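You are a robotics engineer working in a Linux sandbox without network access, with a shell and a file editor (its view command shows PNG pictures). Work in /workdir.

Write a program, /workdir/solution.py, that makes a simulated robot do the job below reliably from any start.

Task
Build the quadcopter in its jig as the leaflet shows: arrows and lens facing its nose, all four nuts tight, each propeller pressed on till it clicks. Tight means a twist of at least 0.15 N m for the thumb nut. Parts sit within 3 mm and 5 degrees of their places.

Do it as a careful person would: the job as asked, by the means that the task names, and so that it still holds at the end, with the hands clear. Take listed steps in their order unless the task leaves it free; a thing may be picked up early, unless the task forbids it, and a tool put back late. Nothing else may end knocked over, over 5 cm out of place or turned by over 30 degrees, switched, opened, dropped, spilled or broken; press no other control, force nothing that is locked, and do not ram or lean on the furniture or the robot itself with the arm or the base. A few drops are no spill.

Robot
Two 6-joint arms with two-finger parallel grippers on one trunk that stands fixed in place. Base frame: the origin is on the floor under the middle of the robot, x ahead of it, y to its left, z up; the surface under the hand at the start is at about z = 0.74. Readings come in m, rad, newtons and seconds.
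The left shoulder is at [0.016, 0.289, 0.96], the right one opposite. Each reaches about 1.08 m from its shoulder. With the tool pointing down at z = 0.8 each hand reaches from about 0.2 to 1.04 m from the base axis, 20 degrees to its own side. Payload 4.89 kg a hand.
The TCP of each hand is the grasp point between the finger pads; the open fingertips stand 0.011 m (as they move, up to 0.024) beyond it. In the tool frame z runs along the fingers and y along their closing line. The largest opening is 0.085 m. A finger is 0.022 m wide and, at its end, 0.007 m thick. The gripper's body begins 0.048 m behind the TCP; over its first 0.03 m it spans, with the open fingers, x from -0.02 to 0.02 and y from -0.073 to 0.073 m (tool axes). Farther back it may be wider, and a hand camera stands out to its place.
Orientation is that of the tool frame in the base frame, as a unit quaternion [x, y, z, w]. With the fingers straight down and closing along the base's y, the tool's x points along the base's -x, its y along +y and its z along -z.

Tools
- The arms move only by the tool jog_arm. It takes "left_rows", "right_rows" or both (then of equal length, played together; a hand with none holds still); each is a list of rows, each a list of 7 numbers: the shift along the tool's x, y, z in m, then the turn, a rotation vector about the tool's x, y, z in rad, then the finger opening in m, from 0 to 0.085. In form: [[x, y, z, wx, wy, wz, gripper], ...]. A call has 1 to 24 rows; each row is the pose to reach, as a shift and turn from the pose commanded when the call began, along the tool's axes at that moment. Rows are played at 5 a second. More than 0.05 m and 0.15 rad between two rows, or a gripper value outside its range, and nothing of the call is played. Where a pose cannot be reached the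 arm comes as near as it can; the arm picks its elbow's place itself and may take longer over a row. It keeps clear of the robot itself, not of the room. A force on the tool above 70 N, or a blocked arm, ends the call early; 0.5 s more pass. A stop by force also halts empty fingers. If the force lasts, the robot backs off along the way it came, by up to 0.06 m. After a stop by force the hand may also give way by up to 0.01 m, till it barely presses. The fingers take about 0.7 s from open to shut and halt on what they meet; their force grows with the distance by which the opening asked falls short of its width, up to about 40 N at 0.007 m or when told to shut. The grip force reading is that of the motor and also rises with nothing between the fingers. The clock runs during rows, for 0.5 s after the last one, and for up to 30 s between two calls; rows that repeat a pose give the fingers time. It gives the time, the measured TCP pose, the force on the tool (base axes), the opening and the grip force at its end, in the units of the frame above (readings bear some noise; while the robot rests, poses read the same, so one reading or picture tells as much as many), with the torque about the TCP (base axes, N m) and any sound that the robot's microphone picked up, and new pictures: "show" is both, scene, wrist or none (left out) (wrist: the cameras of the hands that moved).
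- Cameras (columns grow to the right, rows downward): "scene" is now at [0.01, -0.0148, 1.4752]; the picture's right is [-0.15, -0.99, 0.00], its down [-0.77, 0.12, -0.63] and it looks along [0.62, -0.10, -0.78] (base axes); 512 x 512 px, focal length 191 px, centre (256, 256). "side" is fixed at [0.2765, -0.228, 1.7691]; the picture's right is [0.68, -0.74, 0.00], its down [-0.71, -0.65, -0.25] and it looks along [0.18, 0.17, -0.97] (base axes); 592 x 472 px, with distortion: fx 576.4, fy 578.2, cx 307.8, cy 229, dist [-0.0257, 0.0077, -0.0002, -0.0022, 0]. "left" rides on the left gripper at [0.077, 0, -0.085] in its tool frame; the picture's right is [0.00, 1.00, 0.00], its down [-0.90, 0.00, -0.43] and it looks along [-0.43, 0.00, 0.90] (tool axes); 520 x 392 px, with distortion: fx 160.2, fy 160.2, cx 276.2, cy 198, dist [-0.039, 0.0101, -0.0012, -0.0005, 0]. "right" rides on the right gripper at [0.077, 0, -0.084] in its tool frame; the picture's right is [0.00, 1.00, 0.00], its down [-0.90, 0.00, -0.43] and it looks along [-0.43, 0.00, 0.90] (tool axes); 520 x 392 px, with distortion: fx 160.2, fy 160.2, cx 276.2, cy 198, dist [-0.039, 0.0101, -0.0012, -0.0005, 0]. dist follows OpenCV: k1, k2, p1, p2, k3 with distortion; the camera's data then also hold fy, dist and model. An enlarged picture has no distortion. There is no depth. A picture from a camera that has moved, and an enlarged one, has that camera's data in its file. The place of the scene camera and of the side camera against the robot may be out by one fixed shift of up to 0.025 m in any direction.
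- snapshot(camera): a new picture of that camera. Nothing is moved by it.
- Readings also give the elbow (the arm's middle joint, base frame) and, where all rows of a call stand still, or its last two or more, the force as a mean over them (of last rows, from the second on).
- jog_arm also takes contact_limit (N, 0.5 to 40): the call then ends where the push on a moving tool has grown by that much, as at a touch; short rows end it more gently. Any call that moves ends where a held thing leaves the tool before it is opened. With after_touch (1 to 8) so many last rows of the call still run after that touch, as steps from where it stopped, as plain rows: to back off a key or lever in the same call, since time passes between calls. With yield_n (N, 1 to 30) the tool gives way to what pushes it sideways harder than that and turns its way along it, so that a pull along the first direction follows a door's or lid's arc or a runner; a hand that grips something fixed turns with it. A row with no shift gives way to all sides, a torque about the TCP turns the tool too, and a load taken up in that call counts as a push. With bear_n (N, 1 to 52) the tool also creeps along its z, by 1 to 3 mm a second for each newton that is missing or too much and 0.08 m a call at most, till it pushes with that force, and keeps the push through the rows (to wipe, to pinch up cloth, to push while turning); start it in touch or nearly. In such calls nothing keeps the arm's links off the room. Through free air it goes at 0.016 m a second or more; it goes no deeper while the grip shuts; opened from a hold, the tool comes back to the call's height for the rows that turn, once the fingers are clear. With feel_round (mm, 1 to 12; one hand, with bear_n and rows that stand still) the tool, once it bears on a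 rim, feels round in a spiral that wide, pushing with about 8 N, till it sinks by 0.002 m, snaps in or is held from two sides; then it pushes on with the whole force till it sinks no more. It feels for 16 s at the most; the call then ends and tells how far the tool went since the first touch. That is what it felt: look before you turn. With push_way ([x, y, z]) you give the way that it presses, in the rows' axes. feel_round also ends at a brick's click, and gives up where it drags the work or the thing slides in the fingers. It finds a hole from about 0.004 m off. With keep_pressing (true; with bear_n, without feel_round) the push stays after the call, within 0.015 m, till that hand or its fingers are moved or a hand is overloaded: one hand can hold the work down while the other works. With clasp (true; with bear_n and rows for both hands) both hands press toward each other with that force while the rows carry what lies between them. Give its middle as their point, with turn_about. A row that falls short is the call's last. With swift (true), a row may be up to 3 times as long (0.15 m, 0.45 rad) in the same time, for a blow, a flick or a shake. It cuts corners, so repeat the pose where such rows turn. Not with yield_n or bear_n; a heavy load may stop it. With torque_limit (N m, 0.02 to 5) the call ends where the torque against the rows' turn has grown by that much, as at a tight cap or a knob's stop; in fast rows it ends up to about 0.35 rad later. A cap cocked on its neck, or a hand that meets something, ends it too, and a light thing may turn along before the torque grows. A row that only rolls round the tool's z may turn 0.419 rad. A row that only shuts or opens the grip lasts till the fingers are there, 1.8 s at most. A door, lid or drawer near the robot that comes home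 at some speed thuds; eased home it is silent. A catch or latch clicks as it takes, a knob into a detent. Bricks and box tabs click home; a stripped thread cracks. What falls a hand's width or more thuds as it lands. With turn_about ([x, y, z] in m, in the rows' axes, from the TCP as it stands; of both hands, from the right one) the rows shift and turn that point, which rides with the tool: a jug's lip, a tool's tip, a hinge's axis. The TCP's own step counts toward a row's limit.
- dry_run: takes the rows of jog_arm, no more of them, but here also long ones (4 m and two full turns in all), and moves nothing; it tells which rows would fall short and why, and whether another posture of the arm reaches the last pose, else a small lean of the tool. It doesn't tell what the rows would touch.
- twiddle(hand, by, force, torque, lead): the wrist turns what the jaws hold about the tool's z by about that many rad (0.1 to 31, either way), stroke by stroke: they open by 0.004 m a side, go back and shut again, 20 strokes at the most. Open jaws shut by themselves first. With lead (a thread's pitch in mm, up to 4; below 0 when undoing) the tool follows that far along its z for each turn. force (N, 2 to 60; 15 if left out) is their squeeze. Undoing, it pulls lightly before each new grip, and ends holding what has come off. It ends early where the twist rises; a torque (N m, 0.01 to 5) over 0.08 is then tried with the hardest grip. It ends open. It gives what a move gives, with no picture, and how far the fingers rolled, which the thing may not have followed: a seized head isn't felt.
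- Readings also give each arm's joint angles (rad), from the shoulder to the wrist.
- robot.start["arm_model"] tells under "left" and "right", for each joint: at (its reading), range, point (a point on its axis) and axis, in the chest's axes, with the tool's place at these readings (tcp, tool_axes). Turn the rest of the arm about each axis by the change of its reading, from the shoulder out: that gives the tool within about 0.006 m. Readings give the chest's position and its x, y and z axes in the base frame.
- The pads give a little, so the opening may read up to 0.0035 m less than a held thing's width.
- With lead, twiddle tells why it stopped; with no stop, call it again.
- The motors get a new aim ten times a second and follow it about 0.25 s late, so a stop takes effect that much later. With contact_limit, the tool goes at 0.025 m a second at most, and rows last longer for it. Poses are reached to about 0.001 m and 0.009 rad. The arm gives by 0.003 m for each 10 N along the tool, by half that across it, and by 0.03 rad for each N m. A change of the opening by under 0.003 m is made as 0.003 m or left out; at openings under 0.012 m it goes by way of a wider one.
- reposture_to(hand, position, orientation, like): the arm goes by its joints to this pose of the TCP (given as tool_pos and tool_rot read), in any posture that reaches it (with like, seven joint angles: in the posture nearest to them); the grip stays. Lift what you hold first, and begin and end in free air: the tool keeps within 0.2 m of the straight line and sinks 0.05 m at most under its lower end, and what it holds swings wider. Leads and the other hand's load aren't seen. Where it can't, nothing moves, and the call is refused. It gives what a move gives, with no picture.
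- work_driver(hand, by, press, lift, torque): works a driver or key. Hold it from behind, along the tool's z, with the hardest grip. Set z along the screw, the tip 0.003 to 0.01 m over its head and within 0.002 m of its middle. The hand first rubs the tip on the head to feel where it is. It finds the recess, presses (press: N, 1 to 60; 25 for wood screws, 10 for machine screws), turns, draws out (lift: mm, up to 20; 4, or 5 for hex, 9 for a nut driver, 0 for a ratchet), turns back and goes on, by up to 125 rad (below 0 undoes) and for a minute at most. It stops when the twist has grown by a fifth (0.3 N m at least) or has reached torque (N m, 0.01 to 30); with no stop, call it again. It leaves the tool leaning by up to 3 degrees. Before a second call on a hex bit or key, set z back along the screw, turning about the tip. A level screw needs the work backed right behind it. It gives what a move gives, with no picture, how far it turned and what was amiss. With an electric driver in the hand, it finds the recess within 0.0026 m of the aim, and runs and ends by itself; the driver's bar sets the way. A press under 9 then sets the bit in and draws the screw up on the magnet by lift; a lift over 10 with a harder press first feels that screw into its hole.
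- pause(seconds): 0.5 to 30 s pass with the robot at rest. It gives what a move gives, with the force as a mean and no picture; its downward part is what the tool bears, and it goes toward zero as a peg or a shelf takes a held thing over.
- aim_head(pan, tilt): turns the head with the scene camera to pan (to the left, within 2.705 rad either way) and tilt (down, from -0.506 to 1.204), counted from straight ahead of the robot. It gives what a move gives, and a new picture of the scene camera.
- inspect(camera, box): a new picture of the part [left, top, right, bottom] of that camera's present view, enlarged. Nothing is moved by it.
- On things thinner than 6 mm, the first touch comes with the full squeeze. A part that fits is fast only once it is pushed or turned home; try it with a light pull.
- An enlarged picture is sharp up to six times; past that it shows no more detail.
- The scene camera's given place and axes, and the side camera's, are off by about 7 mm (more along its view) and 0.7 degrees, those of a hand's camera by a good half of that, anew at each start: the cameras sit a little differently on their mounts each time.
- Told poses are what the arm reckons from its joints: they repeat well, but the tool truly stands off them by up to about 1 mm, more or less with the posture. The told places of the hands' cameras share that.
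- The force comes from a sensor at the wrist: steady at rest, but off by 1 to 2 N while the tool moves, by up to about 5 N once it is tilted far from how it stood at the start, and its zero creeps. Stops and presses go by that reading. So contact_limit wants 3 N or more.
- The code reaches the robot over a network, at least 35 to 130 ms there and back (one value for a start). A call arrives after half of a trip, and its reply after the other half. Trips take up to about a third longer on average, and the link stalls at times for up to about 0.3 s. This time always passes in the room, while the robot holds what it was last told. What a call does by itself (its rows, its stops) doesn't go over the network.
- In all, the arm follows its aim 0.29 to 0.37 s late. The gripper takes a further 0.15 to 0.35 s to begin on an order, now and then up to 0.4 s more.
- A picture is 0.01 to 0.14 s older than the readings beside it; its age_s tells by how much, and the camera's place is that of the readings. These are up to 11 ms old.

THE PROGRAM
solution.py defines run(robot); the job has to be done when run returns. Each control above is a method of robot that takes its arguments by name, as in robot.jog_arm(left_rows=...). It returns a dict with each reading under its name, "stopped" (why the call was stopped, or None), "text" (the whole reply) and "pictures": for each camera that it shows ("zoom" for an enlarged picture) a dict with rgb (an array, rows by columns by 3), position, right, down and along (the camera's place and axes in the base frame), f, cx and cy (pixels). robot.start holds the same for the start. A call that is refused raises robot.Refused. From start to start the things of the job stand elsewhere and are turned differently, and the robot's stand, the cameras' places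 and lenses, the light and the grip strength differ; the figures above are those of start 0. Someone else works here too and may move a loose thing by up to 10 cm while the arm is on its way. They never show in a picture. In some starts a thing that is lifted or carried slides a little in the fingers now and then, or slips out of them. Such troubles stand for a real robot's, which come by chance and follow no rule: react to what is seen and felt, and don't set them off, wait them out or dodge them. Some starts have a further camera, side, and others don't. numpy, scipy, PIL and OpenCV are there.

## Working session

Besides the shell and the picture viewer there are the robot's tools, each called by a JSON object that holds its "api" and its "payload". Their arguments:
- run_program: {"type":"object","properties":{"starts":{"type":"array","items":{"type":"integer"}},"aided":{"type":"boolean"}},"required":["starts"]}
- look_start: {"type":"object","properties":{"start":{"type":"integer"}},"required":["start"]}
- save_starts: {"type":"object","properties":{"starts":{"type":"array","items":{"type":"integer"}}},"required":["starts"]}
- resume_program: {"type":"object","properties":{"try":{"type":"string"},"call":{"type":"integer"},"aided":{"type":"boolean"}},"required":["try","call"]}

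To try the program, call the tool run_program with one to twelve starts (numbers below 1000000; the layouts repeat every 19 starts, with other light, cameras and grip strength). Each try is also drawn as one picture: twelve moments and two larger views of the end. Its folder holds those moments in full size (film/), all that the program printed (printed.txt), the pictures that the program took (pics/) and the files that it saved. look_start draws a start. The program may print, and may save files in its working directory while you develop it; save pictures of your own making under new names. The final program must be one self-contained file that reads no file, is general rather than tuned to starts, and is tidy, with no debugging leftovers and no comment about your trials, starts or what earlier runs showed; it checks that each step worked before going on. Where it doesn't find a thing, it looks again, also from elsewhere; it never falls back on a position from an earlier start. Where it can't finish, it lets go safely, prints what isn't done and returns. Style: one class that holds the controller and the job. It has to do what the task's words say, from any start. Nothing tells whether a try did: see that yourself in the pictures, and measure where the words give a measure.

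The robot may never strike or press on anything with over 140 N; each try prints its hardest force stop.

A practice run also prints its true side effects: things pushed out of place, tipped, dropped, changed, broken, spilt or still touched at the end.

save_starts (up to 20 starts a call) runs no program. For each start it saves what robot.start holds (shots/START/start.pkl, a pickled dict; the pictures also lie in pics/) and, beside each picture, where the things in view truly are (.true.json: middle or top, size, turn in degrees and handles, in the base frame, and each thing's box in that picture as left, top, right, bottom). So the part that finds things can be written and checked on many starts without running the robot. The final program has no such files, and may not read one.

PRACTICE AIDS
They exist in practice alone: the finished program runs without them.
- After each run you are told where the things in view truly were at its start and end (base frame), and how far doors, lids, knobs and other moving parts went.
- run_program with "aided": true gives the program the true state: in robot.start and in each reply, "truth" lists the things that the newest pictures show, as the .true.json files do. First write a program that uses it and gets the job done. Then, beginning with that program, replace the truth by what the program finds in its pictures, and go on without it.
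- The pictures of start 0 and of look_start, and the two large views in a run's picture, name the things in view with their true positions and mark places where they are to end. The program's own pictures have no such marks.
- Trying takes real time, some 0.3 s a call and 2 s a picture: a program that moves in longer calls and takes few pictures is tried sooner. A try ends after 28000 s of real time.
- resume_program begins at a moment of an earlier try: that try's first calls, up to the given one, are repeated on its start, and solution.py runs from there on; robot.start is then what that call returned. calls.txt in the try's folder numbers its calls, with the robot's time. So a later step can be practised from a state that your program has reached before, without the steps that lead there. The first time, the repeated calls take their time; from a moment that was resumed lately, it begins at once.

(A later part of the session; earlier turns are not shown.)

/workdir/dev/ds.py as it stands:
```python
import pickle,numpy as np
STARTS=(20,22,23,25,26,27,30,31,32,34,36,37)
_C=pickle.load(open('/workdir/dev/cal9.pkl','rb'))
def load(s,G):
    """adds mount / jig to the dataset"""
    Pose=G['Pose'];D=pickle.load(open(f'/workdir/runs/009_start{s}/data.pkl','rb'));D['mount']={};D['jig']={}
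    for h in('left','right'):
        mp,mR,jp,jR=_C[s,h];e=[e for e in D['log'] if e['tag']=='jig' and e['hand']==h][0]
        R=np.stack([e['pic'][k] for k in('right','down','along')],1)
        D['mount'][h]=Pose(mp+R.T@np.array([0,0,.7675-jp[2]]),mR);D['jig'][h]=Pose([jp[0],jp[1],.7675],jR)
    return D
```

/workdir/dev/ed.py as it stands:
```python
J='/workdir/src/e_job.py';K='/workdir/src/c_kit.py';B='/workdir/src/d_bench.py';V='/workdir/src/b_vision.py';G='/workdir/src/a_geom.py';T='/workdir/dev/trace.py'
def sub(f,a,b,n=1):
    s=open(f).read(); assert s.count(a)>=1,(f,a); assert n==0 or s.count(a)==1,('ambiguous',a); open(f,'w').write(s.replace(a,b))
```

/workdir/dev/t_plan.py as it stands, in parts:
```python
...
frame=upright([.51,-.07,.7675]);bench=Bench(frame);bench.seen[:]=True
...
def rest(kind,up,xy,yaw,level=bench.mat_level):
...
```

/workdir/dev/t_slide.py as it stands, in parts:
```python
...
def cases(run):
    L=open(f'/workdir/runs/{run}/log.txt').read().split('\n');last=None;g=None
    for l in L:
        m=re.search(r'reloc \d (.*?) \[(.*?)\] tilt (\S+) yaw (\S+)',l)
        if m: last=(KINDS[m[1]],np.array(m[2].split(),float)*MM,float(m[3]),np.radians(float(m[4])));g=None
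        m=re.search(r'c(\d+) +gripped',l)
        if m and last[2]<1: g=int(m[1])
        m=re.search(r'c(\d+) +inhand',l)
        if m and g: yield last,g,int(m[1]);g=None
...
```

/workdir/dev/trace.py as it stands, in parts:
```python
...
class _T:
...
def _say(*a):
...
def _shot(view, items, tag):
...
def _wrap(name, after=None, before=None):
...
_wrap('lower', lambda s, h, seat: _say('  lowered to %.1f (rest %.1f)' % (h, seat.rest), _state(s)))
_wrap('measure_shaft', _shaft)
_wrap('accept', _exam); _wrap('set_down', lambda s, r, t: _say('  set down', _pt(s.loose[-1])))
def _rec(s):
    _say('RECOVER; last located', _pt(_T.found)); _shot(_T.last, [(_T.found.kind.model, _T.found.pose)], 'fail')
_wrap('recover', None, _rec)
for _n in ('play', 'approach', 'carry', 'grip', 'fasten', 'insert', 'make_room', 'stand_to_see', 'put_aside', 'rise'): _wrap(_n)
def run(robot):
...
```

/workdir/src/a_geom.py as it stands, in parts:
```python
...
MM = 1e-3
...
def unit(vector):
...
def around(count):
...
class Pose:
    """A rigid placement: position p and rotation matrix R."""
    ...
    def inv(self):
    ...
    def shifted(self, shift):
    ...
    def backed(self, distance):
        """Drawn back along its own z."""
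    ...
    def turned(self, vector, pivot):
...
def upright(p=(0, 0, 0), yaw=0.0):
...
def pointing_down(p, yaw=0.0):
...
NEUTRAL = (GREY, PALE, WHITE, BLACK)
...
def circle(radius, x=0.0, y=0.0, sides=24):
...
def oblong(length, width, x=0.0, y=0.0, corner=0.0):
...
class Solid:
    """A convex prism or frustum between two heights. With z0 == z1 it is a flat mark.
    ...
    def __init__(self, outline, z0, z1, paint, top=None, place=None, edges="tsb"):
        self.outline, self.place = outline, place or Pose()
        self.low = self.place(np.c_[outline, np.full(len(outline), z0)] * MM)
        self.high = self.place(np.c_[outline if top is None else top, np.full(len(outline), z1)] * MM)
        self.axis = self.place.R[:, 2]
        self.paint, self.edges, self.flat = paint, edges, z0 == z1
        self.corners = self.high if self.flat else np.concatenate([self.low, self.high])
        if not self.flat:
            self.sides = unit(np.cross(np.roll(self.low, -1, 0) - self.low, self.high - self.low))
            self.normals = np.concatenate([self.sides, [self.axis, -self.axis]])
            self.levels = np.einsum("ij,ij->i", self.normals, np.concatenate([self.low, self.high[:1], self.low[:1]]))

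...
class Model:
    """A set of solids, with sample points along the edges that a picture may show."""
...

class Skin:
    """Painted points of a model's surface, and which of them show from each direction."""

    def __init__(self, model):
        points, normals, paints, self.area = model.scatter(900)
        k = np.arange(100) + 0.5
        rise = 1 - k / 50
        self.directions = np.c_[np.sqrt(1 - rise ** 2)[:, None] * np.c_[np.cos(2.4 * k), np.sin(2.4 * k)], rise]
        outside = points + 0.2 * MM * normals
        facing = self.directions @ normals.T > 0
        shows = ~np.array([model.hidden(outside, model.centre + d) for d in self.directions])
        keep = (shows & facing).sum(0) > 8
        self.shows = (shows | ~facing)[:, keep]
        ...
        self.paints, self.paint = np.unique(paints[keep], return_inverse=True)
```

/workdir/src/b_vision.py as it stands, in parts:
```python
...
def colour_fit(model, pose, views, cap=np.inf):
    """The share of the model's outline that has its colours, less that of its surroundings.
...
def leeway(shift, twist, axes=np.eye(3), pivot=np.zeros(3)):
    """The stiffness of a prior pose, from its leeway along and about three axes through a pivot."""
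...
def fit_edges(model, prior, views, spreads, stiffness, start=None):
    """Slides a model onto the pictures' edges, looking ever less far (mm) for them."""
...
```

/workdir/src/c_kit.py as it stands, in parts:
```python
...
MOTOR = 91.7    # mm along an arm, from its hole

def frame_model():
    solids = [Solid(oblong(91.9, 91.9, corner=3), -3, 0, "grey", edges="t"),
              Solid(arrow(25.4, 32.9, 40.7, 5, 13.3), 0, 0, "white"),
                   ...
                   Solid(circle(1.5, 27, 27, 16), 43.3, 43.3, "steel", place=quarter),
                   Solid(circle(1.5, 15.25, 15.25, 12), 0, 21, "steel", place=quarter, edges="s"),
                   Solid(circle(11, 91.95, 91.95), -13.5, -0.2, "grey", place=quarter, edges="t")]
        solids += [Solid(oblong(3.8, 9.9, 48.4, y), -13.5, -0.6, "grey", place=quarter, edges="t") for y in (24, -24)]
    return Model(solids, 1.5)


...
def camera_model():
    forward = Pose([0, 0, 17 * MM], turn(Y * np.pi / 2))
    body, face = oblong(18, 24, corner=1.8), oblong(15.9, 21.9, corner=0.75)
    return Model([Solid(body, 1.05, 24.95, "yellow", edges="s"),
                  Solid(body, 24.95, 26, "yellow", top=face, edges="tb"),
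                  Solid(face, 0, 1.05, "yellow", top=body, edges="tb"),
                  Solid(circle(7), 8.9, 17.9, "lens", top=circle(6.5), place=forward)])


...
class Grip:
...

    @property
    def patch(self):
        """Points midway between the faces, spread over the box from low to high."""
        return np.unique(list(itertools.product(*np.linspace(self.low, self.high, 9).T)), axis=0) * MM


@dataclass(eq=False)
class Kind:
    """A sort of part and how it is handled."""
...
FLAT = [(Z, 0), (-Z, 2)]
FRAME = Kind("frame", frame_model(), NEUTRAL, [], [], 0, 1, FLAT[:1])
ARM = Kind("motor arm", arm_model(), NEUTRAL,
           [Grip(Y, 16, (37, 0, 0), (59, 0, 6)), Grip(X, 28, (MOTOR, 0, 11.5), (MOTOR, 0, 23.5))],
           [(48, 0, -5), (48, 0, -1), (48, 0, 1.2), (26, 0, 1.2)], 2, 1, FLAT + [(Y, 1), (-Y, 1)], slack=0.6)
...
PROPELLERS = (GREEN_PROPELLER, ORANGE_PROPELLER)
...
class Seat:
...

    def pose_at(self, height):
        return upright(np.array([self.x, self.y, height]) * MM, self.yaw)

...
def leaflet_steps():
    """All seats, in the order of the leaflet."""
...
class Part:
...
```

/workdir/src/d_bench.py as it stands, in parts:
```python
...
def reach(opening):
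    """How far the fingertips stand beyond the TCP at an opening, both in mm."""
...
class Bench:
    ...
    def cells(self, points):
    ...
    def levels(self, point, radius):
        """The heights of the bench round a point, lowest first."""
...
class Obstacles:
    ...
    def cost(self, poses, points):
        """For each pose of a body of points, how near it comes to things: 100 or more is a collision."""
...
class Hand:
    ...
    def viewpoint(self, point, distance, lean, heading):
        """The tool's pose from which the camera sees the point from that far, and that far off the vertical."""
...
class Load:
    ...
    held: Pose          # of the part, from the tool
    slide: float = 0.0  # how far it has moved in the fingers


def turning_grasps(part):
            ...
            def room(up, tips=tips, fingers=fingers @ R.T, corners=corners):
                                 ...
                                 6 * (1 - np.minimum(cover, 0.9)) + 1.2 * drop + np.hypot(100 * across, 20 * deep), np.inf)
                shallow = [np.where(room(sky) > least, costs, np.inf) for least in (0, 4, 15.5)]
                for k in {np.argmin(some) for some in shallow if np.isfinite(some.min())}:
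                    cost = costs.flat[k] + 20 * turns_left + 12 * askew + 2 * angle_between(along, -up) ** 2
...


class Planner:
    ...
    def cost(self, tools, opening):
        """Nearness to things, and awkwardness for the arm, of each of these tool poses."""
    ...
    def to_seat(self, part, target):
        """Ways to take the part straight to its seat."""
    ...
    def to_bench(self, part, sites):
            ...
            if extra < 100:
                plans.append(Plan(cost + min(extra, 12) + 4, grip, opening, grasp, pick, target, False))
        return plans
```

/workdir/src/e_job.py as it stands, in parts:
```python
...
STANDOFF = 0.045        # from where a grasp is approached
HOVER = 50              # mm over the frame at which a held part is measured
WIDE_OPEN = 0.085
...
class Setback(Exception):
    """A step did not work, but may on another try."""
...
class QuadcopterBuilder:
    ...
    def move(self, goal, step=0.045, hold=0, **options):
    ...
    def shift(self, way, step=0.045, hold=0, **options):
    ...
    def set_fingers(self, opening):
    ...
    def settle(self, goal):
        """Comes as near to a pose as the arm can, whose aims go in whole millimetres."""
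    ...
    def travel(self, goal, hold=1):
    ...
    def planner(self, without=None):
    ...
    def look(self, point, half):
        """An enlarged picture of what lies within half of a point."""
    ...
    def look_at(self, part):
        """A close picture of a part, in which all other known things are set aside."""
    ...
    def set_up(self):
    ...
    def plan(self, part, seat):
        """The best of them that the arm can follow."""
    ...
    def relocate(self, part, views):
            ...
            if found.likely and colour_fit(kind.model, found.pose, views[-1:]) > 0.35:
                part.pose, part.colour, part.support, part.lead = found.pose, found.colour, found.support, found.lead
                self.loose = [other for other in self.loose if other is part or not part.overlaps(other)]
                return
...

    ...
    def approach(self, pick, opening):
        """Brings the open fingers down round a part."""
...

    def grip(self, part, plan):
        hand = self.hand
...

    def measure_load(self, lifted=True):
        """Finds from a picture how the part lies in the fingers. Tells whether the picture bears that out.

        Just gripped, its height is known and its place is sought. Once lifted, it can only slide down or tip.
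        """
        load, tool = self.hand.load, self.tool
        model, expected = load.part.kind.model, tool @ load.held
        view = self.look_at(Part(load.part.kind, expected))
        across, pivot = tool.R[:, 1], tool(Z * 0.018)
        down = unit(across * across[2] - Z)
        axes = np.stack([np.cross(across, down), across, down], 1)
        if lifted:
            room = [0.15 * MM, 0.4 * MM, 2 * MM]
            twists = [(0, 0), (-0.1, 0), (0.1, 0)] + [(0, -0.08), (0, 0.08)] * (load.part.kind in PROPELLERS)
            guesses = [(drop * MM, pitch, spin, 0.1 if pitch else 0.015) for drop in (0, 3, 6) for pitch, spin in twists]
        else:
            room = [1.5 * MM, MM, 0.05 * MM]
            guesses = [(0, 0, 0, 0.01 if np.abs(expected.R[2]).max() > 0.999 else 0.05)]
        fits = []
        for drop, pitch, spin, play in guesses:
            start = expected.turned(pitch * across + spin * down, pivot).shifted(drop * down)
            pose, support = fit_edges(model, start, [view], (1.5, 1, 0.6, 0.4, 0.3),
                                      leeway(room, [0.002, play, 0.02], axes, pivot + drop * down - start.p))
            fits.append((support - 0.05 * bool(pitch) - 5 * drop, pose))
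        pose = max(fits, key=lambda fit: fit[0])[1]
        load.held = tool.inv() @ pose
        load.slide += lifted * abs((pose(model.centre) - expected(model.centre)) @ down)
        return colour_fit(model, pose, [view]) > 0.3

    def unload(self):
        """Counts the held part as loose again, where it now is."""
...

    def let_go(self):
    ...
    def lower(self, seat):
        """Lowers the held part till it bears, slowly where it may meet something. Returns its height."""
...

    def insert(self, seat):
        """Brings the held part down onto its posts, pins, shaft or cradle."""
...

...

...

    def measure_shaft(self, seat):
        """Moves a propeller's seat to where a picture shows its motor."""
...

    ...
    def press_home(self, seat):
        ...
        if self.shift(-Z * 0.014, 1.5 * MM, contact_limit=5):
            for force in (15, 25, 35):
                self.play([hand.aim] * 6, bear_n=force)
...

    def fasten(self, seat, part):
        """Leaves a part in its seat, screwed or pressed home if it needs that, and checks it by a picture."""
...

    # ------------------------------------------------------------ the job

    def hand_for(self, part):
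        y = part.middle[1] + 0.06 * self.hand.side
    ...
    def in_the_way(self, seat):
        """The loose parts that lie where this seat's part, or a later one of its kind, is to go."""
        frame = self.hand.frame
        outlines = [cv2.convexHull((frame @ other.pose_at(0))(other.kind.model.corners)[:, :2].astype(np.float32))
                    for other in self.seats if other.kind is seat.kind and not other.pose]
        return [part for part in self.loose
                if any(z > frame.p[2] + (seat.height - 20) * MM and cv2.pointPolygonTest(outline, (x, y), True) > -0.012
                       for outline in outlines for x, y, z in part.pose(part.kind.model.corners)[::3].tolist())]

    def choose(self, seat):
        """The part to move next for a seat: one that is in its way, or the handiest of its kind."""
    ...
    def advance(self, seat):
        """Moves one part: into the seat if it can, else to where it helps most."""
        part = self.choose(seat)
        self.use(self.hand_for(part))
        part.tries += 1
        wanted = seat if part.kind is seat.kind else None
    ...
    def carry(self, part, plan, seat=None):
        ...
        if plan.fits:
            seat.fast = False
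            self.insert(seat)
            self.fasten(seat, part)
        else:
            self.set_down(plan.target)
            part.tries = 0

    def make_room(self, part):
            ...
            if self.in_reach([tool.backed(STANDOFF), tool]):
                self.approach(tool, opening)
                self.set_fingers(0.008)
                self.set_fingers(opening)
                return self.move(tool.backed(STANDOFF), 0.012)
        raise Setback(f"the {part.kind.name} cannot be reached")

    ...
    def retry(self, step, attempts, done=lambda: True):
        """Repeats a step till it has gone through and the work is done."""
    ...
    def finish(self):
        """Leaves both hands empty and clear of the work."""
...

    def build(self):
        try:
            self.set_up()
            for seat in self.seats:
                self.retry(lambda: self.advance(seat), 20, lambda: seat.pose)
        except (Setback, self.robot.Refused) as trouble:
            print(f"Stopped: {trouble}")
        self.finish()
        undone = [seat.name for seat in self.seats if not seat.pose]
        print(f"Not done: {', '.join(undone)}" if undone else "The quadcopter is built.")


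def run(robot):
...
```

View /workdir/view/m.png

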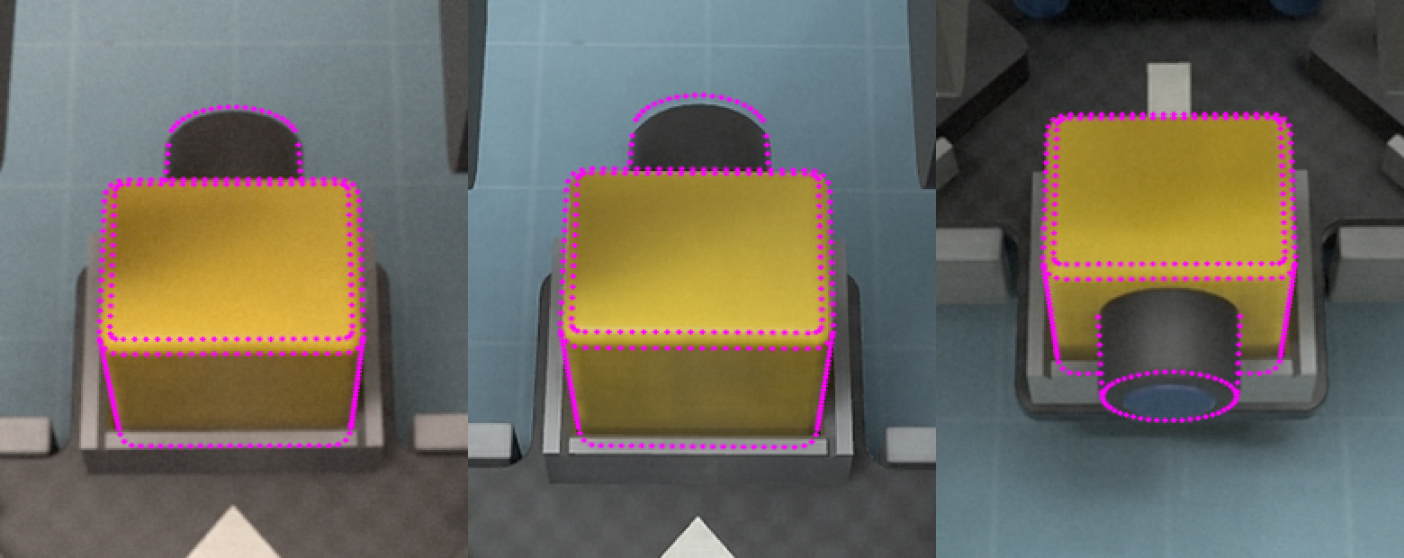

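```bash
cd /workdir && python - <<'E'
import sys;sys.path.insert(0,'dev')
from ed import *
sub(K,'''    body, face = oblong(18, 24, corner=1.8), oblong(15.9, 21.9, corner=0.75)
    return Model([Solid(body, 1.05, 24.95, "yellow", edges="s"),
                  Solid(body, 24.95, 26, "yellow", top=face, edges="tb"),
                  Solid(face, 0, 1.05, "yellow", top=body, edges="tb"),
''','''    return Model([Solid(oblong(17.6, 23.6, corner=1.4), 0.35, 25.65, "yellow"),
''')
# ---- frame without its jig, assemblies
sub(K,'''def frame_model():
    solids =''','''def frame_model():
    solids =''')
sub(K,'''                   Solid(circle(1.5, 15.25, 15.25, 12), 0, 21, "steel", place=quarter, edges="s"),
                   Solid(circle(11, 91.95, 91.95), -13.5, -0.2, "grey", place=quarter, edges="t")]
        solids += [Solid(oblong(3.8, 9.9, 48.4, y), -13.5, -0.6, "grey", place=quarter, edges="t") for y in (24, -24)]
    return Model(solids, 1.5)
''','''                   Solid(circle(1.5, 15.25, 15.25, 12), 0, 21, "steel", place=quarter, edges="s")]
    return Model(solids, 1.5)


def jig_model():
    """The rests for the motors, and the stops that hold the frame."""
    return Model([Solid(outline, -13.5, top, "grey", place=upright(yaw=yaw), edges="t") for yaw in around(4)
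                  for outline, top in ((circle(11, 91.95, 91.95), -0.2), (oblong(3.8, 9.9, 48.4, 24), -0.6),
                                       (oblong(3.8, 9.9, 48.4, -24), -0.6))], 1.5)
''')
sub(K,'''FRAME = Kind("frame", frame_model(), NEUTRAL, [], [], 0, 1, FLAT[:1])''',
'''BARE_FRAME = frame_model()
FRAME = Kind("frame in its jig", joined([(BARE_FRAME, Pose()), (jig_model(), Pose())]), NEUTRAL, [], [], 0, 1, FLAT[:1])''')
sub(G,'''        self.outline, self.place = outline, place or Pose()
''','''        self.outline, self.place = outline, place or Pose()
        self.moved = lambda pose: Solid(outline, z0, z1, paint, top, pose @ self.place, edges)
''')
sub(G,'''class Skin:''','''def joined(things):
    """One model of several, each given with its pose."""
    return Model([solid.moved(pose) for model, pose in things for solid in model.solids], 1.5)


class Skin:''')
# ---- planner
sub(B,'''                shallow = [np.where(room(sky) > least, costs, np.inf) for least in (0, 4, 15.5)]
''','''                shallow = [costs, costs - np.minimum(room(sky), 5), np.where(room(sky) > 15.5, costs, np.inf)]
''')
sub(B,'min(extra, 12) + 4,','min(extra, 12) + 10,')
sub(B,'''    slide: float = 0.0  # how far it has moved in the fingers
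''','''    seen: Pose = None   # of the part, from the camera
    slide: float = 0.0  # how far it has moved in the fingers
''')
sub(J,'''                part.pose, part.colour, part.support, part.lead = found.pose, found.colour, found.support, found.lead
''','''                sunk = np.max([self.bench.levels(point, 0)[0] - point[2] for point in found.pose(kind.model.corners)[::2]])
                part.pose = found.pose.shifted(Z * sunk * (0 < sunk < 3 * MM))
                part.colour, part.support, part.lead = found.colour, found.support, found.lead
''')
E
cat dev/t_plan.py | head -40; cat dev/t_mc.py | head -70
```

```text
from lib import *
frame=upright([.51,-.07,.7675]);bench=Bench(frame);bench.seen[:]=True
st=pickle.load(open('/workdir/shots/0/start.pkl','rb'))
def mkhand(name,side):
    lens=View(st['pictures'][name]);tool=Pose(st[name+'_tool_pos'],Rotation.from_quat(st[name+'_tool_rot']).as_matrix())
    h=Hand(name,side,np.array(st['arm_model'][name]['point'][0]),lens,tool.inv()@lens.told,tool,.085);h.frame=frame;return h
hand=mkhand('left',1)
def rest(kind,up,xy,yaw,level=bench.mat_level):
    r=Pose(R=turn(swing(up,Z)));r.p=-np.r_[r(kind.model.centre)[:2],r(kind.model.corners)[:,2].min()]
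    return upright([*(frame.p[:2]+np.array(xy)*MM),level],yaw)@r
def show(p,kind): return 'cost %.1f w%.0f pick tilt %.0f head %.2f tip %s -> up %s tilt %.0f head %.2f'%(p.cost,p.grip.width,np.degrees(angle_between(p.pick.R[:,2],-Z)),hand.heading(p.pick),p.grasp(Z*reach(p.grip.width)*MM)*1e3,(p.target.R[2].round(1),'gap %.1f'%(1e3*(p.target(kind.model.corners)[:,2].min()-bench.levels(p.target(kind.model.centre),.001)[0]))),np.degrees(angle_between((p.target@p.grasp).R[:,2],-Z)),hand.heading(p.target@p.grasp))
if __name__=='__main__':
  O=Obstacles(bench,[(FRAME.model,frame)]);P=Planner(O,hand)
  for kind,up in [(SLEEVE,X),(NUT,X),(NUT,-Z),(CAMERA,X),(CAMERA,-X),(CAMERA,Y),(CAMERA,-Z),(ESC,-Z),(ARM,Y),(ARM,-Z),(PLATE,-Z),(GREEN_PROPELLER,-Z),(GREEN_PROPELLER,Z),(GREEN_PROPELLER,Y),(ESC,unit(np.array([.96,0,.27]))),(PLATE,Z),(ARM,Z)]:
    for yaw in (.3,3.4):
        part=Part(kind,rest(kind,up,[0,230],yaw));t=time.time()
        pl=sorted(P.to_bench(part,O.free_sites(kind.model.radius,part.middle,[])),key=lambda p:p.cost)
        print(kind.name,up,'%.1f'%yaw,len(pl),show(pl[0],kind) if pl else None,'%.1fs'%(time.time()-t))
from t_plan import *
import t_plan
def reachable(h,tool):
    W=tool.backed(.243).p
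    return np.linalg.norm(W[:2]-h.shoulder[:2])>np.interp(W[2],[1.01,1.12],[.272,.215]) and tool.p[0]>.2 and W[0]>.13
def trial(kind,up,rng,jx,where):
    frame=upright([jx,rng.uniform(-.12,.08),.7675]);bench=Bench(frame);bench.seen[:]=True
    t_plan.frame=frame
    yaw=rng.uniform(0,2*np.pi);gap=rng.uniform(.3,12) if where=='edge' else rng.uniform(12,30)
    y=rng.uniform(-330,330);sx=rng.choice([-1,1]) if where=='edge' else -1
    pose=rest(kind,up,[0,y],yaw,bench.table_level)
    c=pose(kind.model.points);c=c[c[:,2]<bench.mat_level+.0005]
    pose=pose.shifted(X*(sx*(153+gap)*MM-(sx*np.min(sx*(c[:,0]-frame.p[0])))))
    part=Part(kind,pose);h=mkhand(*(('left',1) if part.middle[1]>0 else ('right',-1)));h.frame=frame
    O=Obstacles(bench,[(FRAME.model,frame)]);P=Planner(O,h)
    seat=[s for s in leaflet_steps() if s.kind is kind][0]
    t=time.time()
    pl=P.to_seat(part,frame@seat.pose_at(seat.height))
    ok=lambda p:reachable(h,p.pick) and reachable(h,p.target@p.grasp) and O.cost([e.backed(d) for e in(p.pick,p.target@p.grasp) for d in(.022,.045)],hull(p.opening)).max()<100
    good=[p for p in pl if ok(p)]
    if not good: good=[p for p in P.to_bench(part,O.free_sites(kind.model.radius,part.middle,[])) if ok(p)]
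    return part,gap,(min(good,key=lambda p:p.cost) if good else None),time.time()-t,h
if __name__=='__main__':
  N=int(sys.argv[1]);t48=np.array([np.sin(.846),0,np.cos(.846)])
  cases=[(NUT,Z),(NUT,-Z),(NUT,X),(NUT,t48),(SLEEVE,Z),(SLEEVE,X),(CAMERA,Z),(CAMERA,-Z),(CAMERA,X),(CAMERA,Y),(CAMERA,turn(-Y*.85)@Z),(ESC,Z)]
  for kind,up in [cases[int(a)] for a in sys.argv[2:]] or cases:
    for where,jx in(('edge',.52),('body',.41)):
        rng=np.random.default_rng(1);R=[trial(kind,up,rng,jx,where) for _ in range(N)]
        print(kind.name,up,where,'ok %d/%d'%(sum(r[2] is not None for r in R),N),'direct',sum(bool(r[2] and r[2].fits) for r in R),'t %.1f'%np.max([r[3] for r in R]),
              'fails(gap,x,y)',[(round(r[1]),round(float(r[0].middle[0]),2),round(float(r[0].middle[1]),2)) for r in R if not r[2]][:6],flush=True)
```

```bash
cd /workdir && python - <<'E'
import sys;sys.path.insert(0,'dev')
from ed import *
sub(J,'''                sunk = np.max([self.bench.levels(point, 0)[0] - point[2] for point in found.pose(kind.model.corners)[::2]])
''','''                foot = min(found.pose(kind.model.corners), key=lambda corner: corner[2])
                sunk = self.bench.ground[tuple(self.bench.cells(foot))] - foot[2]
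''')
s=open(J).read()
a=s.index('    def measure_load(');b=s.index('    def unload(')
s=s[:a]+'''    def measure_load(self, lifted=True):
        """Finds from a picture how the part lies in the fingers. Tells whether the picture bears that out.

        Just gripped, its height is known and its place is sought. Once lifted, it can only slide down, tip or spin.
        """
        load, tool = self.hand.load, self.tool
        kind = load.part.kind
        view = self.look_at(Part(kind, tool @ load.held))
        expected = view.camera @ load.seen if lifted else tool @ load.held
        across, pivot = tool.R[:, 1], tool(Z * 0.018)
        down = unit(across * across[2] - Z)
        axes = np.stack([np.cross(across, down), across, down], 1)
        if lifted:
            room, play = [0.1 * MM, 0.4 * MM, 2 * MM], 0.015 if kind is ARM else 0.002
            twists = [(0, 0), (-0.1, 0), (0.1, 0)] + [(0, -0.08), (0, 0.08)] * (kind in PROPELLERS)
            guesses = [(drop * MM, pitch, spin) for drop in (0, 3, 6) for pitch, spin in twists]
        else:
            room, play = [1.5 * MM, MM, 0.05 * MM], 0.002 if np.abs(expected.R[2]).max() > 0.999 else 0.05
            guesses = [(0, 0, 0)]
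        fits = []
        for drop, pitch, spin in guesses:
            start = expected.turned(pitch * across + spin * down, pivot).shifted(drop * down)
            stiffness = leeway(room, [0.002, 0.1 if pitch else play, 0.02], axes, pivot + drop * down - start.p)
            pose, support = fit_edges(kind.model, start, [view], (1.5, 1, 0.6, 0.4, 0.3), stiffness)
            fits.append((support - 0.05 * bool(pitch) - 5 * drop, pose))
        pose = max(fits, key=lambda fit: fit[0])[1]
        load.held, load.seen = tool.inv() @ pose, view.camera.inv() @ pose
        return colour_fit(kind.model, pose, [view]) > 0.3

'''+s[b:]
a=s.index('    def insert(');b=s.index('    def measure_shaft(')
s=s[:a]+'''    def work_down(self, seat, spiral):
        """Lowers the held part, feels for the way in if it stays on top, and pushes it on if it binds."""
        height = self.lower(seat)
        if height > seat.inside:
            self.play([self.hand.aim] * 2, bear_n=9, feel_round=spiral)
            height = self.lower(seat)
        for force in (9, 12, 15):
            if seat.rest + 2 < height < seat.inside:
                self.play([self.hand.aim] * 5, bear_n=force)
                height = self.lower(seat)
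        return height

    def insert(self, seat):
        """Brings the held part down onto its posts, pins, shaft or cradle. Tells whether it went all the way."""
        load = self.hand.load

        def hover():
            return Pose(self.hand.frame(seat.pose_at(HOVER).p), load.plan.target.R) @ load.held.inv()

        if seat.carrier:
            self.travel(hover() @ Pose([-0.008, 0.026, -0.008]))
            self.measure_shaft(seat)
            self.move(hover().backed(0.008))
        self.travel(hover())
        for spiral in (2, 3, 4):
            if not self.measure_load():
                raise Setback(f"the {seat.name} has shifted in the fingers")
            self.settle(hover())
            height = self.work_down(seat, spiral)
            if height < seat.inside:
                return height < seat.rest + 2.6
            self.shift(Z * (HOVER - height) * MM, 0.006, hold=1)
        raise Setback(f"the {seat.name} does not go in")

'''+s[b:]
s=s.replace('''            seat.fast = False
            self.insert(seat)
            self.fasten(seat, part)
''','''            seat.fast = False
            if self.insert(seat):
                self.fasten(seat, part)
            else:
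                self.let_go()
''')
s=s.replace('''                self.approach(tool, opening)
                self.set_fingers(0.008)
                self.set_fingers(opening)
                return self.move(tool.backed(STANDOFF), 0.012)
''','''                return self.pinch(tool, opening, 0.008)
''')
s=s.replace('''    def grip(self, part, plan):''','''    def pinch(self, tool, opening, width):
        """Brings what lies between the fingers to their middle, and leaves it there."""
        self.approach(tool, opening)
        self.set_fingers(width)
        self.set_fingers(opening)
        self.move(tool.backed(STANDOFF), 0.012)

    def grip(self, part, plan):''')
open(J,'w').write(s)
sub(B,'''    slide: float = 0.0  # how far it has moved in the fingers
''','')
sub(K,'''    def pose_at(self, height):''','''    @property
    def inside(self):
        """The height under which the part has found its way in."""
        return max(self.entry - 6, (self.entry + self.rest) / 2)

    def pose_at(self, height):''')
E
cat > dev/t_work.py <<'E'
from rv import *
import re
np.set_printoptions(precision=1,suppress=True,linewidth=200)
def fit(model,starts,view,st): return sorted((fit_edges(model,s,[view],(2,1.5,1,.6,.4),st) for s in starts),key=lambda f:-f[1])
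for run in sys.argv[1:]:
    V=load(run);seats=leaflet_steps()
    for l in open(f'/workdir/runs/{run}/log.txt'):
        m=re.search(r'c(\d+) +TRACK . (.{22}) frame (.*)',l)
        if not m: continue
        v=V[int(m[1])];k=[s.name[:22].strip() for s in seats].index(m[2].strip());done=seats[:k+1];home=v.frame;t=time.time()
        if k not in (3,6,10,11,15,19): continue
        stack=joined([(BARE_FRAME,Pose())]+[(s.kind.model,s.pose_at(s.height)) for s in done if s.kind not in (ARM,*PROPELLERS)]);hand=list(v.blockers)
        v.blockers=hand+[(ARM.model,home@s.pose_at(0)) for s in seats[:4]]
        fake=home.shifted([.005,-.001,0])
        F=fit(stack,[fake.shifted([dx,dy,0]) for dx in(0,-.004,.004) for dy in(0,-.004,.004)],v,leeway([2*MM,2*MM,.1*MM],[.001,.001,.02]));fr=F[0][0]
        rival=max([s for p,s in F if np.linalg.norm(p.p-fr.p)>.0012],default=0);out=[]
        for s in seats[:4]:
            v.blockers=hand+[(stack,fr)]+[(q.kind.model,fr@q.pose_at(q.height)) for q in done if q.carrier is s]
            p=fr@s.pose_at(0);A=fit(ARM.model,[p@upright(yaw=y) for y in(0,-.05,.05,-.1,.1)],v,leeway([.4*MM,.4*MM,.05*MM],[.0005,.0005,.04]))
            mo=lambda q:(home@s.pose_at(0)).inv()(q(X*MOTOR*MM))[1]*1e3
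            out.append('%.1f s%.2f/%.2f'%(mo(A[0][0]),A[0][1],max([x for q,x in A if abs(mo(q)-mo(A[0][0]))>1],default=0)))
        print(run[9:],m[2][-14:],(home.inv()@fr).p[:2]*1e3,'%.1f s%.2f/%.2f'%(np.degrees(fr.yaw-home.yaw),F[0][1],rival),' | '.join(out),'old',re.findall(r'motor (\S+)',m[3]),'%.1fs'%(time.time()-t),flush=True)
E
cd dev && (python t_work.py 014_start91 014_start78 > /tmp/a.txt 2>&1 & python t_work.py 014_start85 014_start69 > /tmp/b.txt 2>&1; wait); cat /tmp/a.txt /tmp/b.txt | tr -d "'"
```

```text
91 t arm          [0.3 0.1] -0.6 s0.39/0.25 -1.2 s0.37/0.22 | -1.0 s0.37/0.22 | 0.3 s0.42/0.26 | -0.8 s0.49/0.23 old [-1.3, -1.0, 0.2, -0.8] 0.6s
91                [-0.1 -0.4] 0.6 s0.27/0.24 -0.4 s0.34/0.23 | -1.5 s0.31/0.21 | -0.2 s0.31/0.17 | 2.1 s0.44/0.23 old [-0.4, -1.5, -0.1, 2.1] 1.0s
91 t sleeve       [-0.1  0.5] 0.2 s0.24/0.22 4.7 s0.36/0.22 | -3.1 s0.37/0.21 | -1.0 s0.41/0.21 | 0.4 s0.36/0.15 old [4.7, -3.1, -1.0, 0.3] 1.2s
91 e              [0.4 0.6] 0.2 s0.31/0.25 3.2 s0.34/0.15 | -2.8 s0.33/0.17 | -1.1 s0.39/0.19 | 1.8 s0.47/0.20 old [3.2, -2.7, -1.1, 1.7] 1.1s
91 t nut          [0.1 0.3] -0.6 s0.40/0.21 2.3 s0.38/0.19 | -2.6 s0.39/0.19 | -1.4 s0.44/0.26 | 1.3 s0.52/0.22 old [2.2, -2.6, -1.4, 1.3] 1.6s
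91 t propeller    [0.  0.5] -0.4 s0.38/0.23 2.7 s0.28/0.16 | -2.1 s0.30/0.17 | -1.4 s0.33/0.23 | 1.3 s0.34/0.14 old [2.7, -2.0, -1.4, 1.3] 1.7s
78 t arm          [-0.2 -0. ] 0.1 s0.33/0.22 0.4 s0.31/0.19 | -0.0 s0.32/0.19 | -0.6 s0.35/0.19 | -3.0 s0.42/0.20 old [0.4, 0.0, -0.6, -3.0] 0.7s
78                [ 0.1 -0.1] 0.1 s0.30/0.22 0.2 s0.32/0.19 | 0.2 s0.32/0.19 | -0.4 s0.37/0.23 | -3.1 s0.43/0.20 old [0.3, 0.2, -0.4, -3.1] 1.1s
78 t sleeve       [-0.7  0. ] -0.1 s0.24/0.20 0.7 s0.30/0.19 | -0.1 s0.32/0.19 | -0.9 s0.34/0.19 | -3.1 s0.39/0.19 old [0.8, -0.1, -1.0, -3.0] 1.4s
78 e              [-0.1  0.3] -0.1 s0.31/0.29 0.8 s0.31/0.15 | 0.5 s0.30/0.17 | -0.8 s0.36/0.20 | -3.4 s0.41/0.18 old [0.8, 0.5, -0.8, -3.4] 1.3s
78 t nut          [-0.  -0.1] -0.2 s0.38/0.21 -0.0 s0.32/0.18 | 0.2 s0.34/0.18 | -1.1 s0.37/0.20 | -1.9 s0.43/0.17 old [0.0, 0.2, -1.1, -1.9] 1.7s
78 t propeller    [0.7 0.6] -0.1 s0.37/0.23 -0.0 s0.23/0.15 | 1.2 s0.17/0.16 | -1.2 s0.29/0.10 | -2.8 s0.25/0.16 old [-0.1, 1.4, -1.0, -2.9] 1.7s
85 t arm          [ 0.3 -0.2] 0.4 s0.36/0.23 -0.4 s0.37/0.22 | 0.7 s0.33/0.20 | -0.2 s0.38/0.20 | 0.0 s0.48/0.24 old [-0.4, 0.7, -0.1, 0.1] 0.6s
85                [-0.3 -0.2] 0.5 s0.32/0.26 -0.4 s0.34/0.22 | 0.5 s0.34/0.22 | -0.1 s0.39/0.24 | 0.1 s0.49/0.19 old [-0.4, 0.5, -0.1, 0.2] 1.0s
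85 t sleeve       [-0.4 -0.2] 0.4 s0.25/0.21 -0.5 s0.34/0.21 | 0.6 s0.34/0.20 | 0.1 s0.37/0.21 | 0.2 s0.45/0.26 old [-0.5, 0.6, 0.1, 0.3] 1.2s
85 e              [ 0.1 -0.2] 0.4 s0.35/0.30 -0.6 s0.34/0.19 | 0.5 s0.36/0.18 | 0.0 s0.41/0.19 | 0.1 s0.49/0.26 old [-0.6, 0.5, 0.1, 0.1] 1.1s
85 t nut          [-0.1 -0.1] -0.3 s0.40/0.22 0.9 s0.36/0.17 | 1.8 s0.34/0.17 | 0.8 s0.41/0.22 | 1.7 s0.49/0.19 old [0.9, 1.8, 0.7, 1.6] 1.6s
85 t propeller    [0.6 0.3] -0.3 s0.42/0.24 0.6 s0.26/0.15 | 2.4 s0.31/0.09 | 0.8 s0.38/0.24 | 0.8 s0.35/0.13 old [0.5, 2.3, 0.8, 0.6] 1.7s
69 t arm          [0.1 0.3] -0.2 s0.36/0.24 0.5 s0.34/0.20 | 0.0 s0.32/0.19 | -0.1 s0.38/0.24 | -0.9 s0.46/0.23 old [0.4, 0.1, -0.2, -0.9] 0.6s
69                [-0.5 -0.1] -0.1 s0.28/0.23 0.7 s0.27/0.15 | -0.1 s0.27/0.17 | -0.4 s0.34/0.20 | -0.9 s0.39/0.18 old [0.7, -0.2, -0.5, -0.8] 1.0s
69 t sleeve       [-0.1  0.1] 0.1 s0.24/0.22 0.4 s0.34/0.20 | -0.3 s0.30/0.18 | -0.1 s0.36/0.20 | -0.9 s0.45/0.26 old [0.3, -0.3, -0.1, -0.9] 1.3s
69 e              [0.4 0.2] 0.1 s0.29/0.28 0.7 s0.29/0.14 | -0.0 s0.29/0.16 | -0.3 s0.33/0.16 | -1.0 s0.40/0.19 old [0.6, 0.1, -0.3, -1.1] 1.3s
69 t nut          [-0.1  0.1] -0.1 s0.38/0.23 1.7 s0.33/0.18 | 0.9 s0.34/0.19 | 0.1 s0.38/0.22 | 0.7 s0.47/0.17 old [1.7, 0.9, 0.1, 0.6] 1.7s
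69 t propeller    [0.4 0.2] 0.0 s0.36/0.22 1.5 s0.26/0.15 | -6.3 s0.16/0.16 | 0.5 s0.27/0.21 | 0.2 s0.25/0.12 old [1.6, 1.5, 0.6, 0.1] 1.7s
```

```bash
cd /workdir && python - <<'E'
import sys;sys.path.insert(0,'dev')
from ed import *
sub(J,'''    # ------------------------------------------------------------ the job

''','''    # ------------------------------------------------------------ keeping the work in its jig

    def stack(self):
        """One model of the frame and of what is fitted on it, but for the arms and propellers."""
        return joined([(BARE_FRAME, Pose())] + [(seat.kind.model, seat.pose_at(seat.height)) for seat in self.seats
                                               if seat.pose and seat.kind not in (ARM, *PROPELLERS)])

    def measure_work(self, arms):
        """Measures these arms anew from above. Returns how far the frame has strayed from its place."""
        hand, home, stack = self.hand, self.hand.frame, self.stack()
        hand.opening = WIDE_OPEN
        self.travel(hand.viewpoint(home(Z * 0.01), 0.25, 0.08, 0), hold=2)
        view = self.look(home(Z * 0.01), 0.112)
        fingers = view.blockers

        def best_fit(model, starts, blockers, shift, twist):
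            view.blockers = fingers + blockers
            stiffness = leeway([shift, shift, 0.1 * MM], [0.001, 0.001, twist])
            return max((fit_edges(model, start, [view], (2, 1.5, 1, 0.6, 0.4), stiffness) for start in starts),
                       key=lambda fit: fit[1])[0]

        frame = best_fit(stack, [home.shifted([x, y, 0]) for x, y in itertools.product((0, -0.004, 0.004), repeat=2)],
                         [(ARM.model, home @ arm.pose) for arm in arms], 2 * MM, 0.02)
        for arm in arms:
            riders = [(seat.kind.model, arm.pose_at(0).inv() @ upright(seat.pose_at(seat.height).p, seat.yaw))
                      for seat in self.seats if seat.carrier is arm and seat.pose]
            starts = [frame @ arm.pose_at(0) @ upright(yaw=swing) for swing in (0, -0.05, 0.05, -0.1, 0.1)]
            arm.pose = home.inv() @ best_fit(joined([(ARM.model, Pose())] + riders), starts, [(stack, frame)], 0.4 * MM, 0.04)
        return home.inv()(frame.p)

    def handiest(self, point, yaw, opening):
        """The better of the two ways to bring the fingers down at a point."""
        tools = [pointing_down(point + Z * reach(opening / MM) * MM, yaw + half) for half in around(2)]
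        costs = self.planner().cost(tools, opening)
        if costs.min() >= 100:
            raise Setback("there is no room for the fingers")
        return tools[np.argmin(costs)]

    def push_frame(self, strayed):
        """Pushes the frame back to the far stops of its jig, so that it drops between them."""
        home, points, axis = self.hand.frame, self.stack().points, np.argmax(np.abs(strayed[:2]))
        outward, way = np.eye(3)[axis] * np.sign(strayed[axis]), abs(strayed[axis]) + 0.006
        edge = (points @ outward)[np.abs(points[:, 1 - axis]) < 0.009].max()
        tool = self.handiest(home(outward * (edge + way + 0.010) - Z * 0.004), home.yaw + axis * np.pi / 2, 0.0)
        self.approach(tool, 0.0)
        self.shift(-home.R @ outward * way, MM, hold=1, contact_limit=6)
        self.move(tool, 0.003)
        self.move(tool.backed(STANDOFF), 0.012)

    def square_up(self):
        """Keeps the frame between its stops and each motor over its rest. Tells whether they were seen to be there."""
        arms = [seat for seat in self.seats if seat.kind is ARM and seat.pose]
        for allowed in (1.5 * MM, 2.1 * MM, 2.5 * MM):
            strayed = self.measure_work(arms)
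            swings = {arm: abs(arm.pose_at(0).inv()(arm.pose(X * MOTOR * MM))[1]) for arm in arms}
            if np.abs(strayed).max() < allowed and max(swings.values(), default=0) < allowed:
                return True
            with contextlib.suppress(Setback):
                if np.abs(strayed).max() >= allowed:
                    self.push_frame(strayed)
                    continue
                for arm in (arm for arm in arms if swings[arm] >= allowed):
                    home, opening = self.hand.frame @ arm.pose_at(0), 0.040 + 2 * swings[arm]
                    self.pinch(self.handiest(home([MOTOR * MM, 0, 0.012]), home.yaw, opening), opening, 0.025)
        return False

    # ------------------------------------------------------------ the job

''')
sub(J,'''        """The loose parts that lie where this seat's part, or a later one of its kind, is to go."""
''','''        """The loose parts that lie where this seat's part or a later one of its kind is to go, or else the fingers."""
''')
sub(J,'''        return [part for part in self.loose
                if any(z > frame.p[2] + (seat.height - 20) * MM and cv2.pointPolygonTest(outline, (x, y), True) > -0.012
                       for outline in outlines for x, y, z in part.pose(part.kind.model.corners)[::3].tolist())]
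''','''        parts = [part for part in self.loose
                 if any(z > frame.p[2] + (seat.height - 20) * MM and cv2.pointPolygonTest(outline, (x, y), True) > -0.012
                        for outline in outlines for x, y, z in part.pose(part.kind.model.corners)[::3].tolist())]
        home = frame @ seat.pose_at(seat.height)
        if parts or self.planner().to_seat(Part(seat.kind, home), home):
            return parts
        gaps = {part: np.linalg.norm(part.middle - home(np.array(seat.kind.tips[0]) * MM)) for part in self.loose}
        return [part for part, gap in gaps.items() if gap == min(gaps.values()) < 0.07]
''')
sub(J,'''        """Moves one part: into the seat if it can, else to where it helps most."""
        part = self.choose(seat)
''','''        """Moves one part: into the seat if it can, else to where it helps most."""
        self.square_up()
        part = self.choose(seat)
''')
sub(J,'''    def build(self):
        try:
            self.set_up()
            for seat in self.seats:
                self.retry(lambda: self.advance(seat), 20, lambda: seat.pose)
        except (Setback, self.robot.Refused) as trouble:
            print(f"Stopped: {trouble}")
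        self.finish()
        undone = [seat.name for seat in self.seats if not seat.pose]
''','''    def build(self):
        square = False
        try:
            self.set_up()
            for seat in self.seats:
                self.retry(lambda: self.advance(seat), 20, lambda: seat.pose)
            square = self.square_up()
        except (Setback, self.robot.Refused) as trouble:
            print(f"Stopped: {trouble}")
        self.finish()
        undone = [seat.name for seat in self.seats if not seat.pose] + ["squaring it up in the jig"] * (not square)
''')
sub(J,'''            for force in (15, 25, 35):''','''            for force in (15, 25, 35, 45):''')
sub(T,"_wrap('measure_shaft', _shaft)",'''_wrap('measure_shaft', _shaft)
def _work(s, strayed, arms):
    sw = [1e3 * a.pose_at(0).inv()(a.pose(X * MOTOR * MM))[1] for a in arms]
    _say('  WORK', s.hand.name[0], strayed[:2] * 1e3, np.array(sw))
    if max(np.abs([*sw, *strayed * 1e3])) > 1.5 or all(x.pose for x in s.seats): _shot(_T.last, [(s.stack(), s.hand.frame.shifted(strayed))] + [(ARM.model, s.hand.frame @ a.pose) for a in arms], 'work')
_wrap('measure_work', _work); _wrap('pinch', lambda s, r, *a: _say('  PINCH')); _wrap('push_frame', lambda s, r, *a: _say('  PUSH')); _wrap('handiest')''')
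E
sed -i 's/upright(yaw=swing) for swing in (0, -0.05/upright(yaw=yaw) for yaw in (0, -0.05/' src/e_job.py
sed -i 's/arm.pose_at(0).inv() @ upright(seat.pose_at(seat.height).p, seat.yaw))/upright(np.array([MOTOR, 0, seat.height]) * MM))/' src/e_job.py
cat dev/lib.py | head -14; cd dev; python t_plan.py | cut -c1-170 | head -16
```

```text
import sys,time,glob;sys.path.insert(0,'/workdir/dev')
import pickle,numpy as np,cv2
from util import save,montage
for _f in sorted(glob.glob('/workdir/src/*.py')): exec(compile(open(_f).read(),_f,'exec'))
np.set_printoptions(linewidth=200,precision=2,suppress=True)
import ds
PAL=np.array([(90,140,170),(200,170,120),(128,128,128),(255,0,0),(255,128,0),(255,255,0),(128,255,0),(0,120,40),(0,0,255),(255,255,255),(0,0,0),(190,190,190),(255,0,255)],np.uint8)
def dsload(s):
    D=ds.load(s,globals());D['cast']={}
    for h in('left','right'):
        e=[e for e in D['log'] if e['tag']=='jig' and e['hand']==h][0]
        D['cast'][h]=np.median(chroma(e['pic']['rgb']).reshape(-1,2),0)-MAT_CHROMA
    D['view']=lambda e:View(e['pic'],D['mount'][e['hand']],D['cast'][e['hand']])
    return D
sleeve [1. 0. 0.] 0.3 10 cost 18.1 w13 pick tilt 45 head 0.30 tip [ 2.47  0.   10.03] -> up (array([ 0.,  0., -1.]), 'gap 0.0') tilt 45 head -0.00 1.2s
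sleeve [1. 0. 0.] 3.4 10 cost 18.1 w13 pick tilt 45 head 0.26 tip [ 2.47  0.   14.97] -> up (array([0., 0., 1.]), 'gap 0.0') tilt 45 head -0.00 1.2s
thumb nut [1. 0. 0.] 0.3 10 cost 17.3 w19 pick tilt 35 head 0.30 tip [-2.38  0.    9.78] -> up (array([0., 0., 1.]), 'gap 0.3') tilt 55 head 0.00 1.3s
thumb nut [1. 0. 0.] 3.4 10 cost 16.4 w19 pick tilt 55 head 0.26 tip [0.25 0.   7.61] -> up (array([0., 0., 1.]), 'gap 0.0') tilt 35 head -0.00 1.3s
thumb nut [-0. -0. -1.] 0.3 10 cost 42.7 w19 pick tilt 45 head -0.22 tip [-1.84 -1.06  5.46] -> up (array([0.9, 0.5, 0. ]), 'gap 1.3') tilt 45 head -0.26 1.3s
thumb nut [-0. -0. -1.] 3.4 10 cost 42.7 w19 pick tilt 45 head -0.27 tip [1.84 1.06 5.46] -> up (array([-0.9, -0.5,  0. ]), 'gap 1.3') tilt 45 head -0.26 1.3s
camera [1. 0. 0.] 0.3 10 cost 17.5 w24 pick tilt 40 head 0.30 tip [-1.27  0.   10.63] -> up (array([0., 0., 1.]), 'gap 0.0') tilt 50 head 0.00 1.1s
camera [1. 0. 0.] 3.4 10 cost 17.6 w24 pick tilt 40 head 0.26 tip [-1.27  0.   10.63] -> up (array([0., 0., 1.]), 'gap 0.0') tilt 50 head 0.00 1.1s
camera [-1. -0. -0.] 0.3 10 cost 15.8 w24 pick tilt 50 head 0.30 tip [6.67 0.   8.16] -> up (array([0., 0., 1.]), 'gap 0.0') tilt 40 head -0.00 1.0s
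camera [-1. -0. -0.] 3.4 10 cost 16.1 w24 pick tilt 45 head 0.26 tip [8.49 0.   8.76] -> up (array([0., 0., 1.]), 'gap 0.0') tilt 45 head -0.00 1.1s
camera [0. 1. 0.] 0.3 10 cost 14.9 w27 pick tilt 45 head -1.27 tip [ 4.5  -3.54 13.46] -> up (array([0., 0., 1.]), 'gap 0.0') tilt 45 head -0.79 1.1s
camera [0. 1. 0.] 3.4 10 cost 14.9 w27 pick tilt 45 head -1.31 tip [ 4.5  -3.54 13.46] -> up (array([0., 0., 1.]), 'gap 0.0') tilt 45 head -1.18 1.1s
camera [-0. -0. -1.] 0.3 10 cost 38.9 w27 pick tilt 45 head -1.27 tip [ 4.5  -3.18 17.35] -> up (array([0., 1., 0.]), 'gap 0.0') tilt 45 head -0.39 1.2s
camera [-0. -0. -1.] 3.4 10 cost 38.9 w27 pick tilt 45 head -1.31 tip [ 4.5   3.18 17.35] -> up (array([ 0., -1.,  0.]), 'gap 0.0') tilt 45 head -0.39 1.2s
speed controller [-0. -0. -1.] 0.3 10 cost 34.6 w41 pick tilt 55 head 0.30 tip [-2.87  0.    5.89] -> up (array([-0.9,  0. ,  0.3]), 'gap 0.0') tilt 55 head 0.00 0.8s
speed controller [-0. -0. -1.] 3.4 10 cost 34.5 w41 pick tilt 55 head 0.26 tip [2.87 0.   5.89] -> up (array([0.9, 0. , 0.3]), 'gap 0.0') tilt 55 head 0.00 0.8s
```

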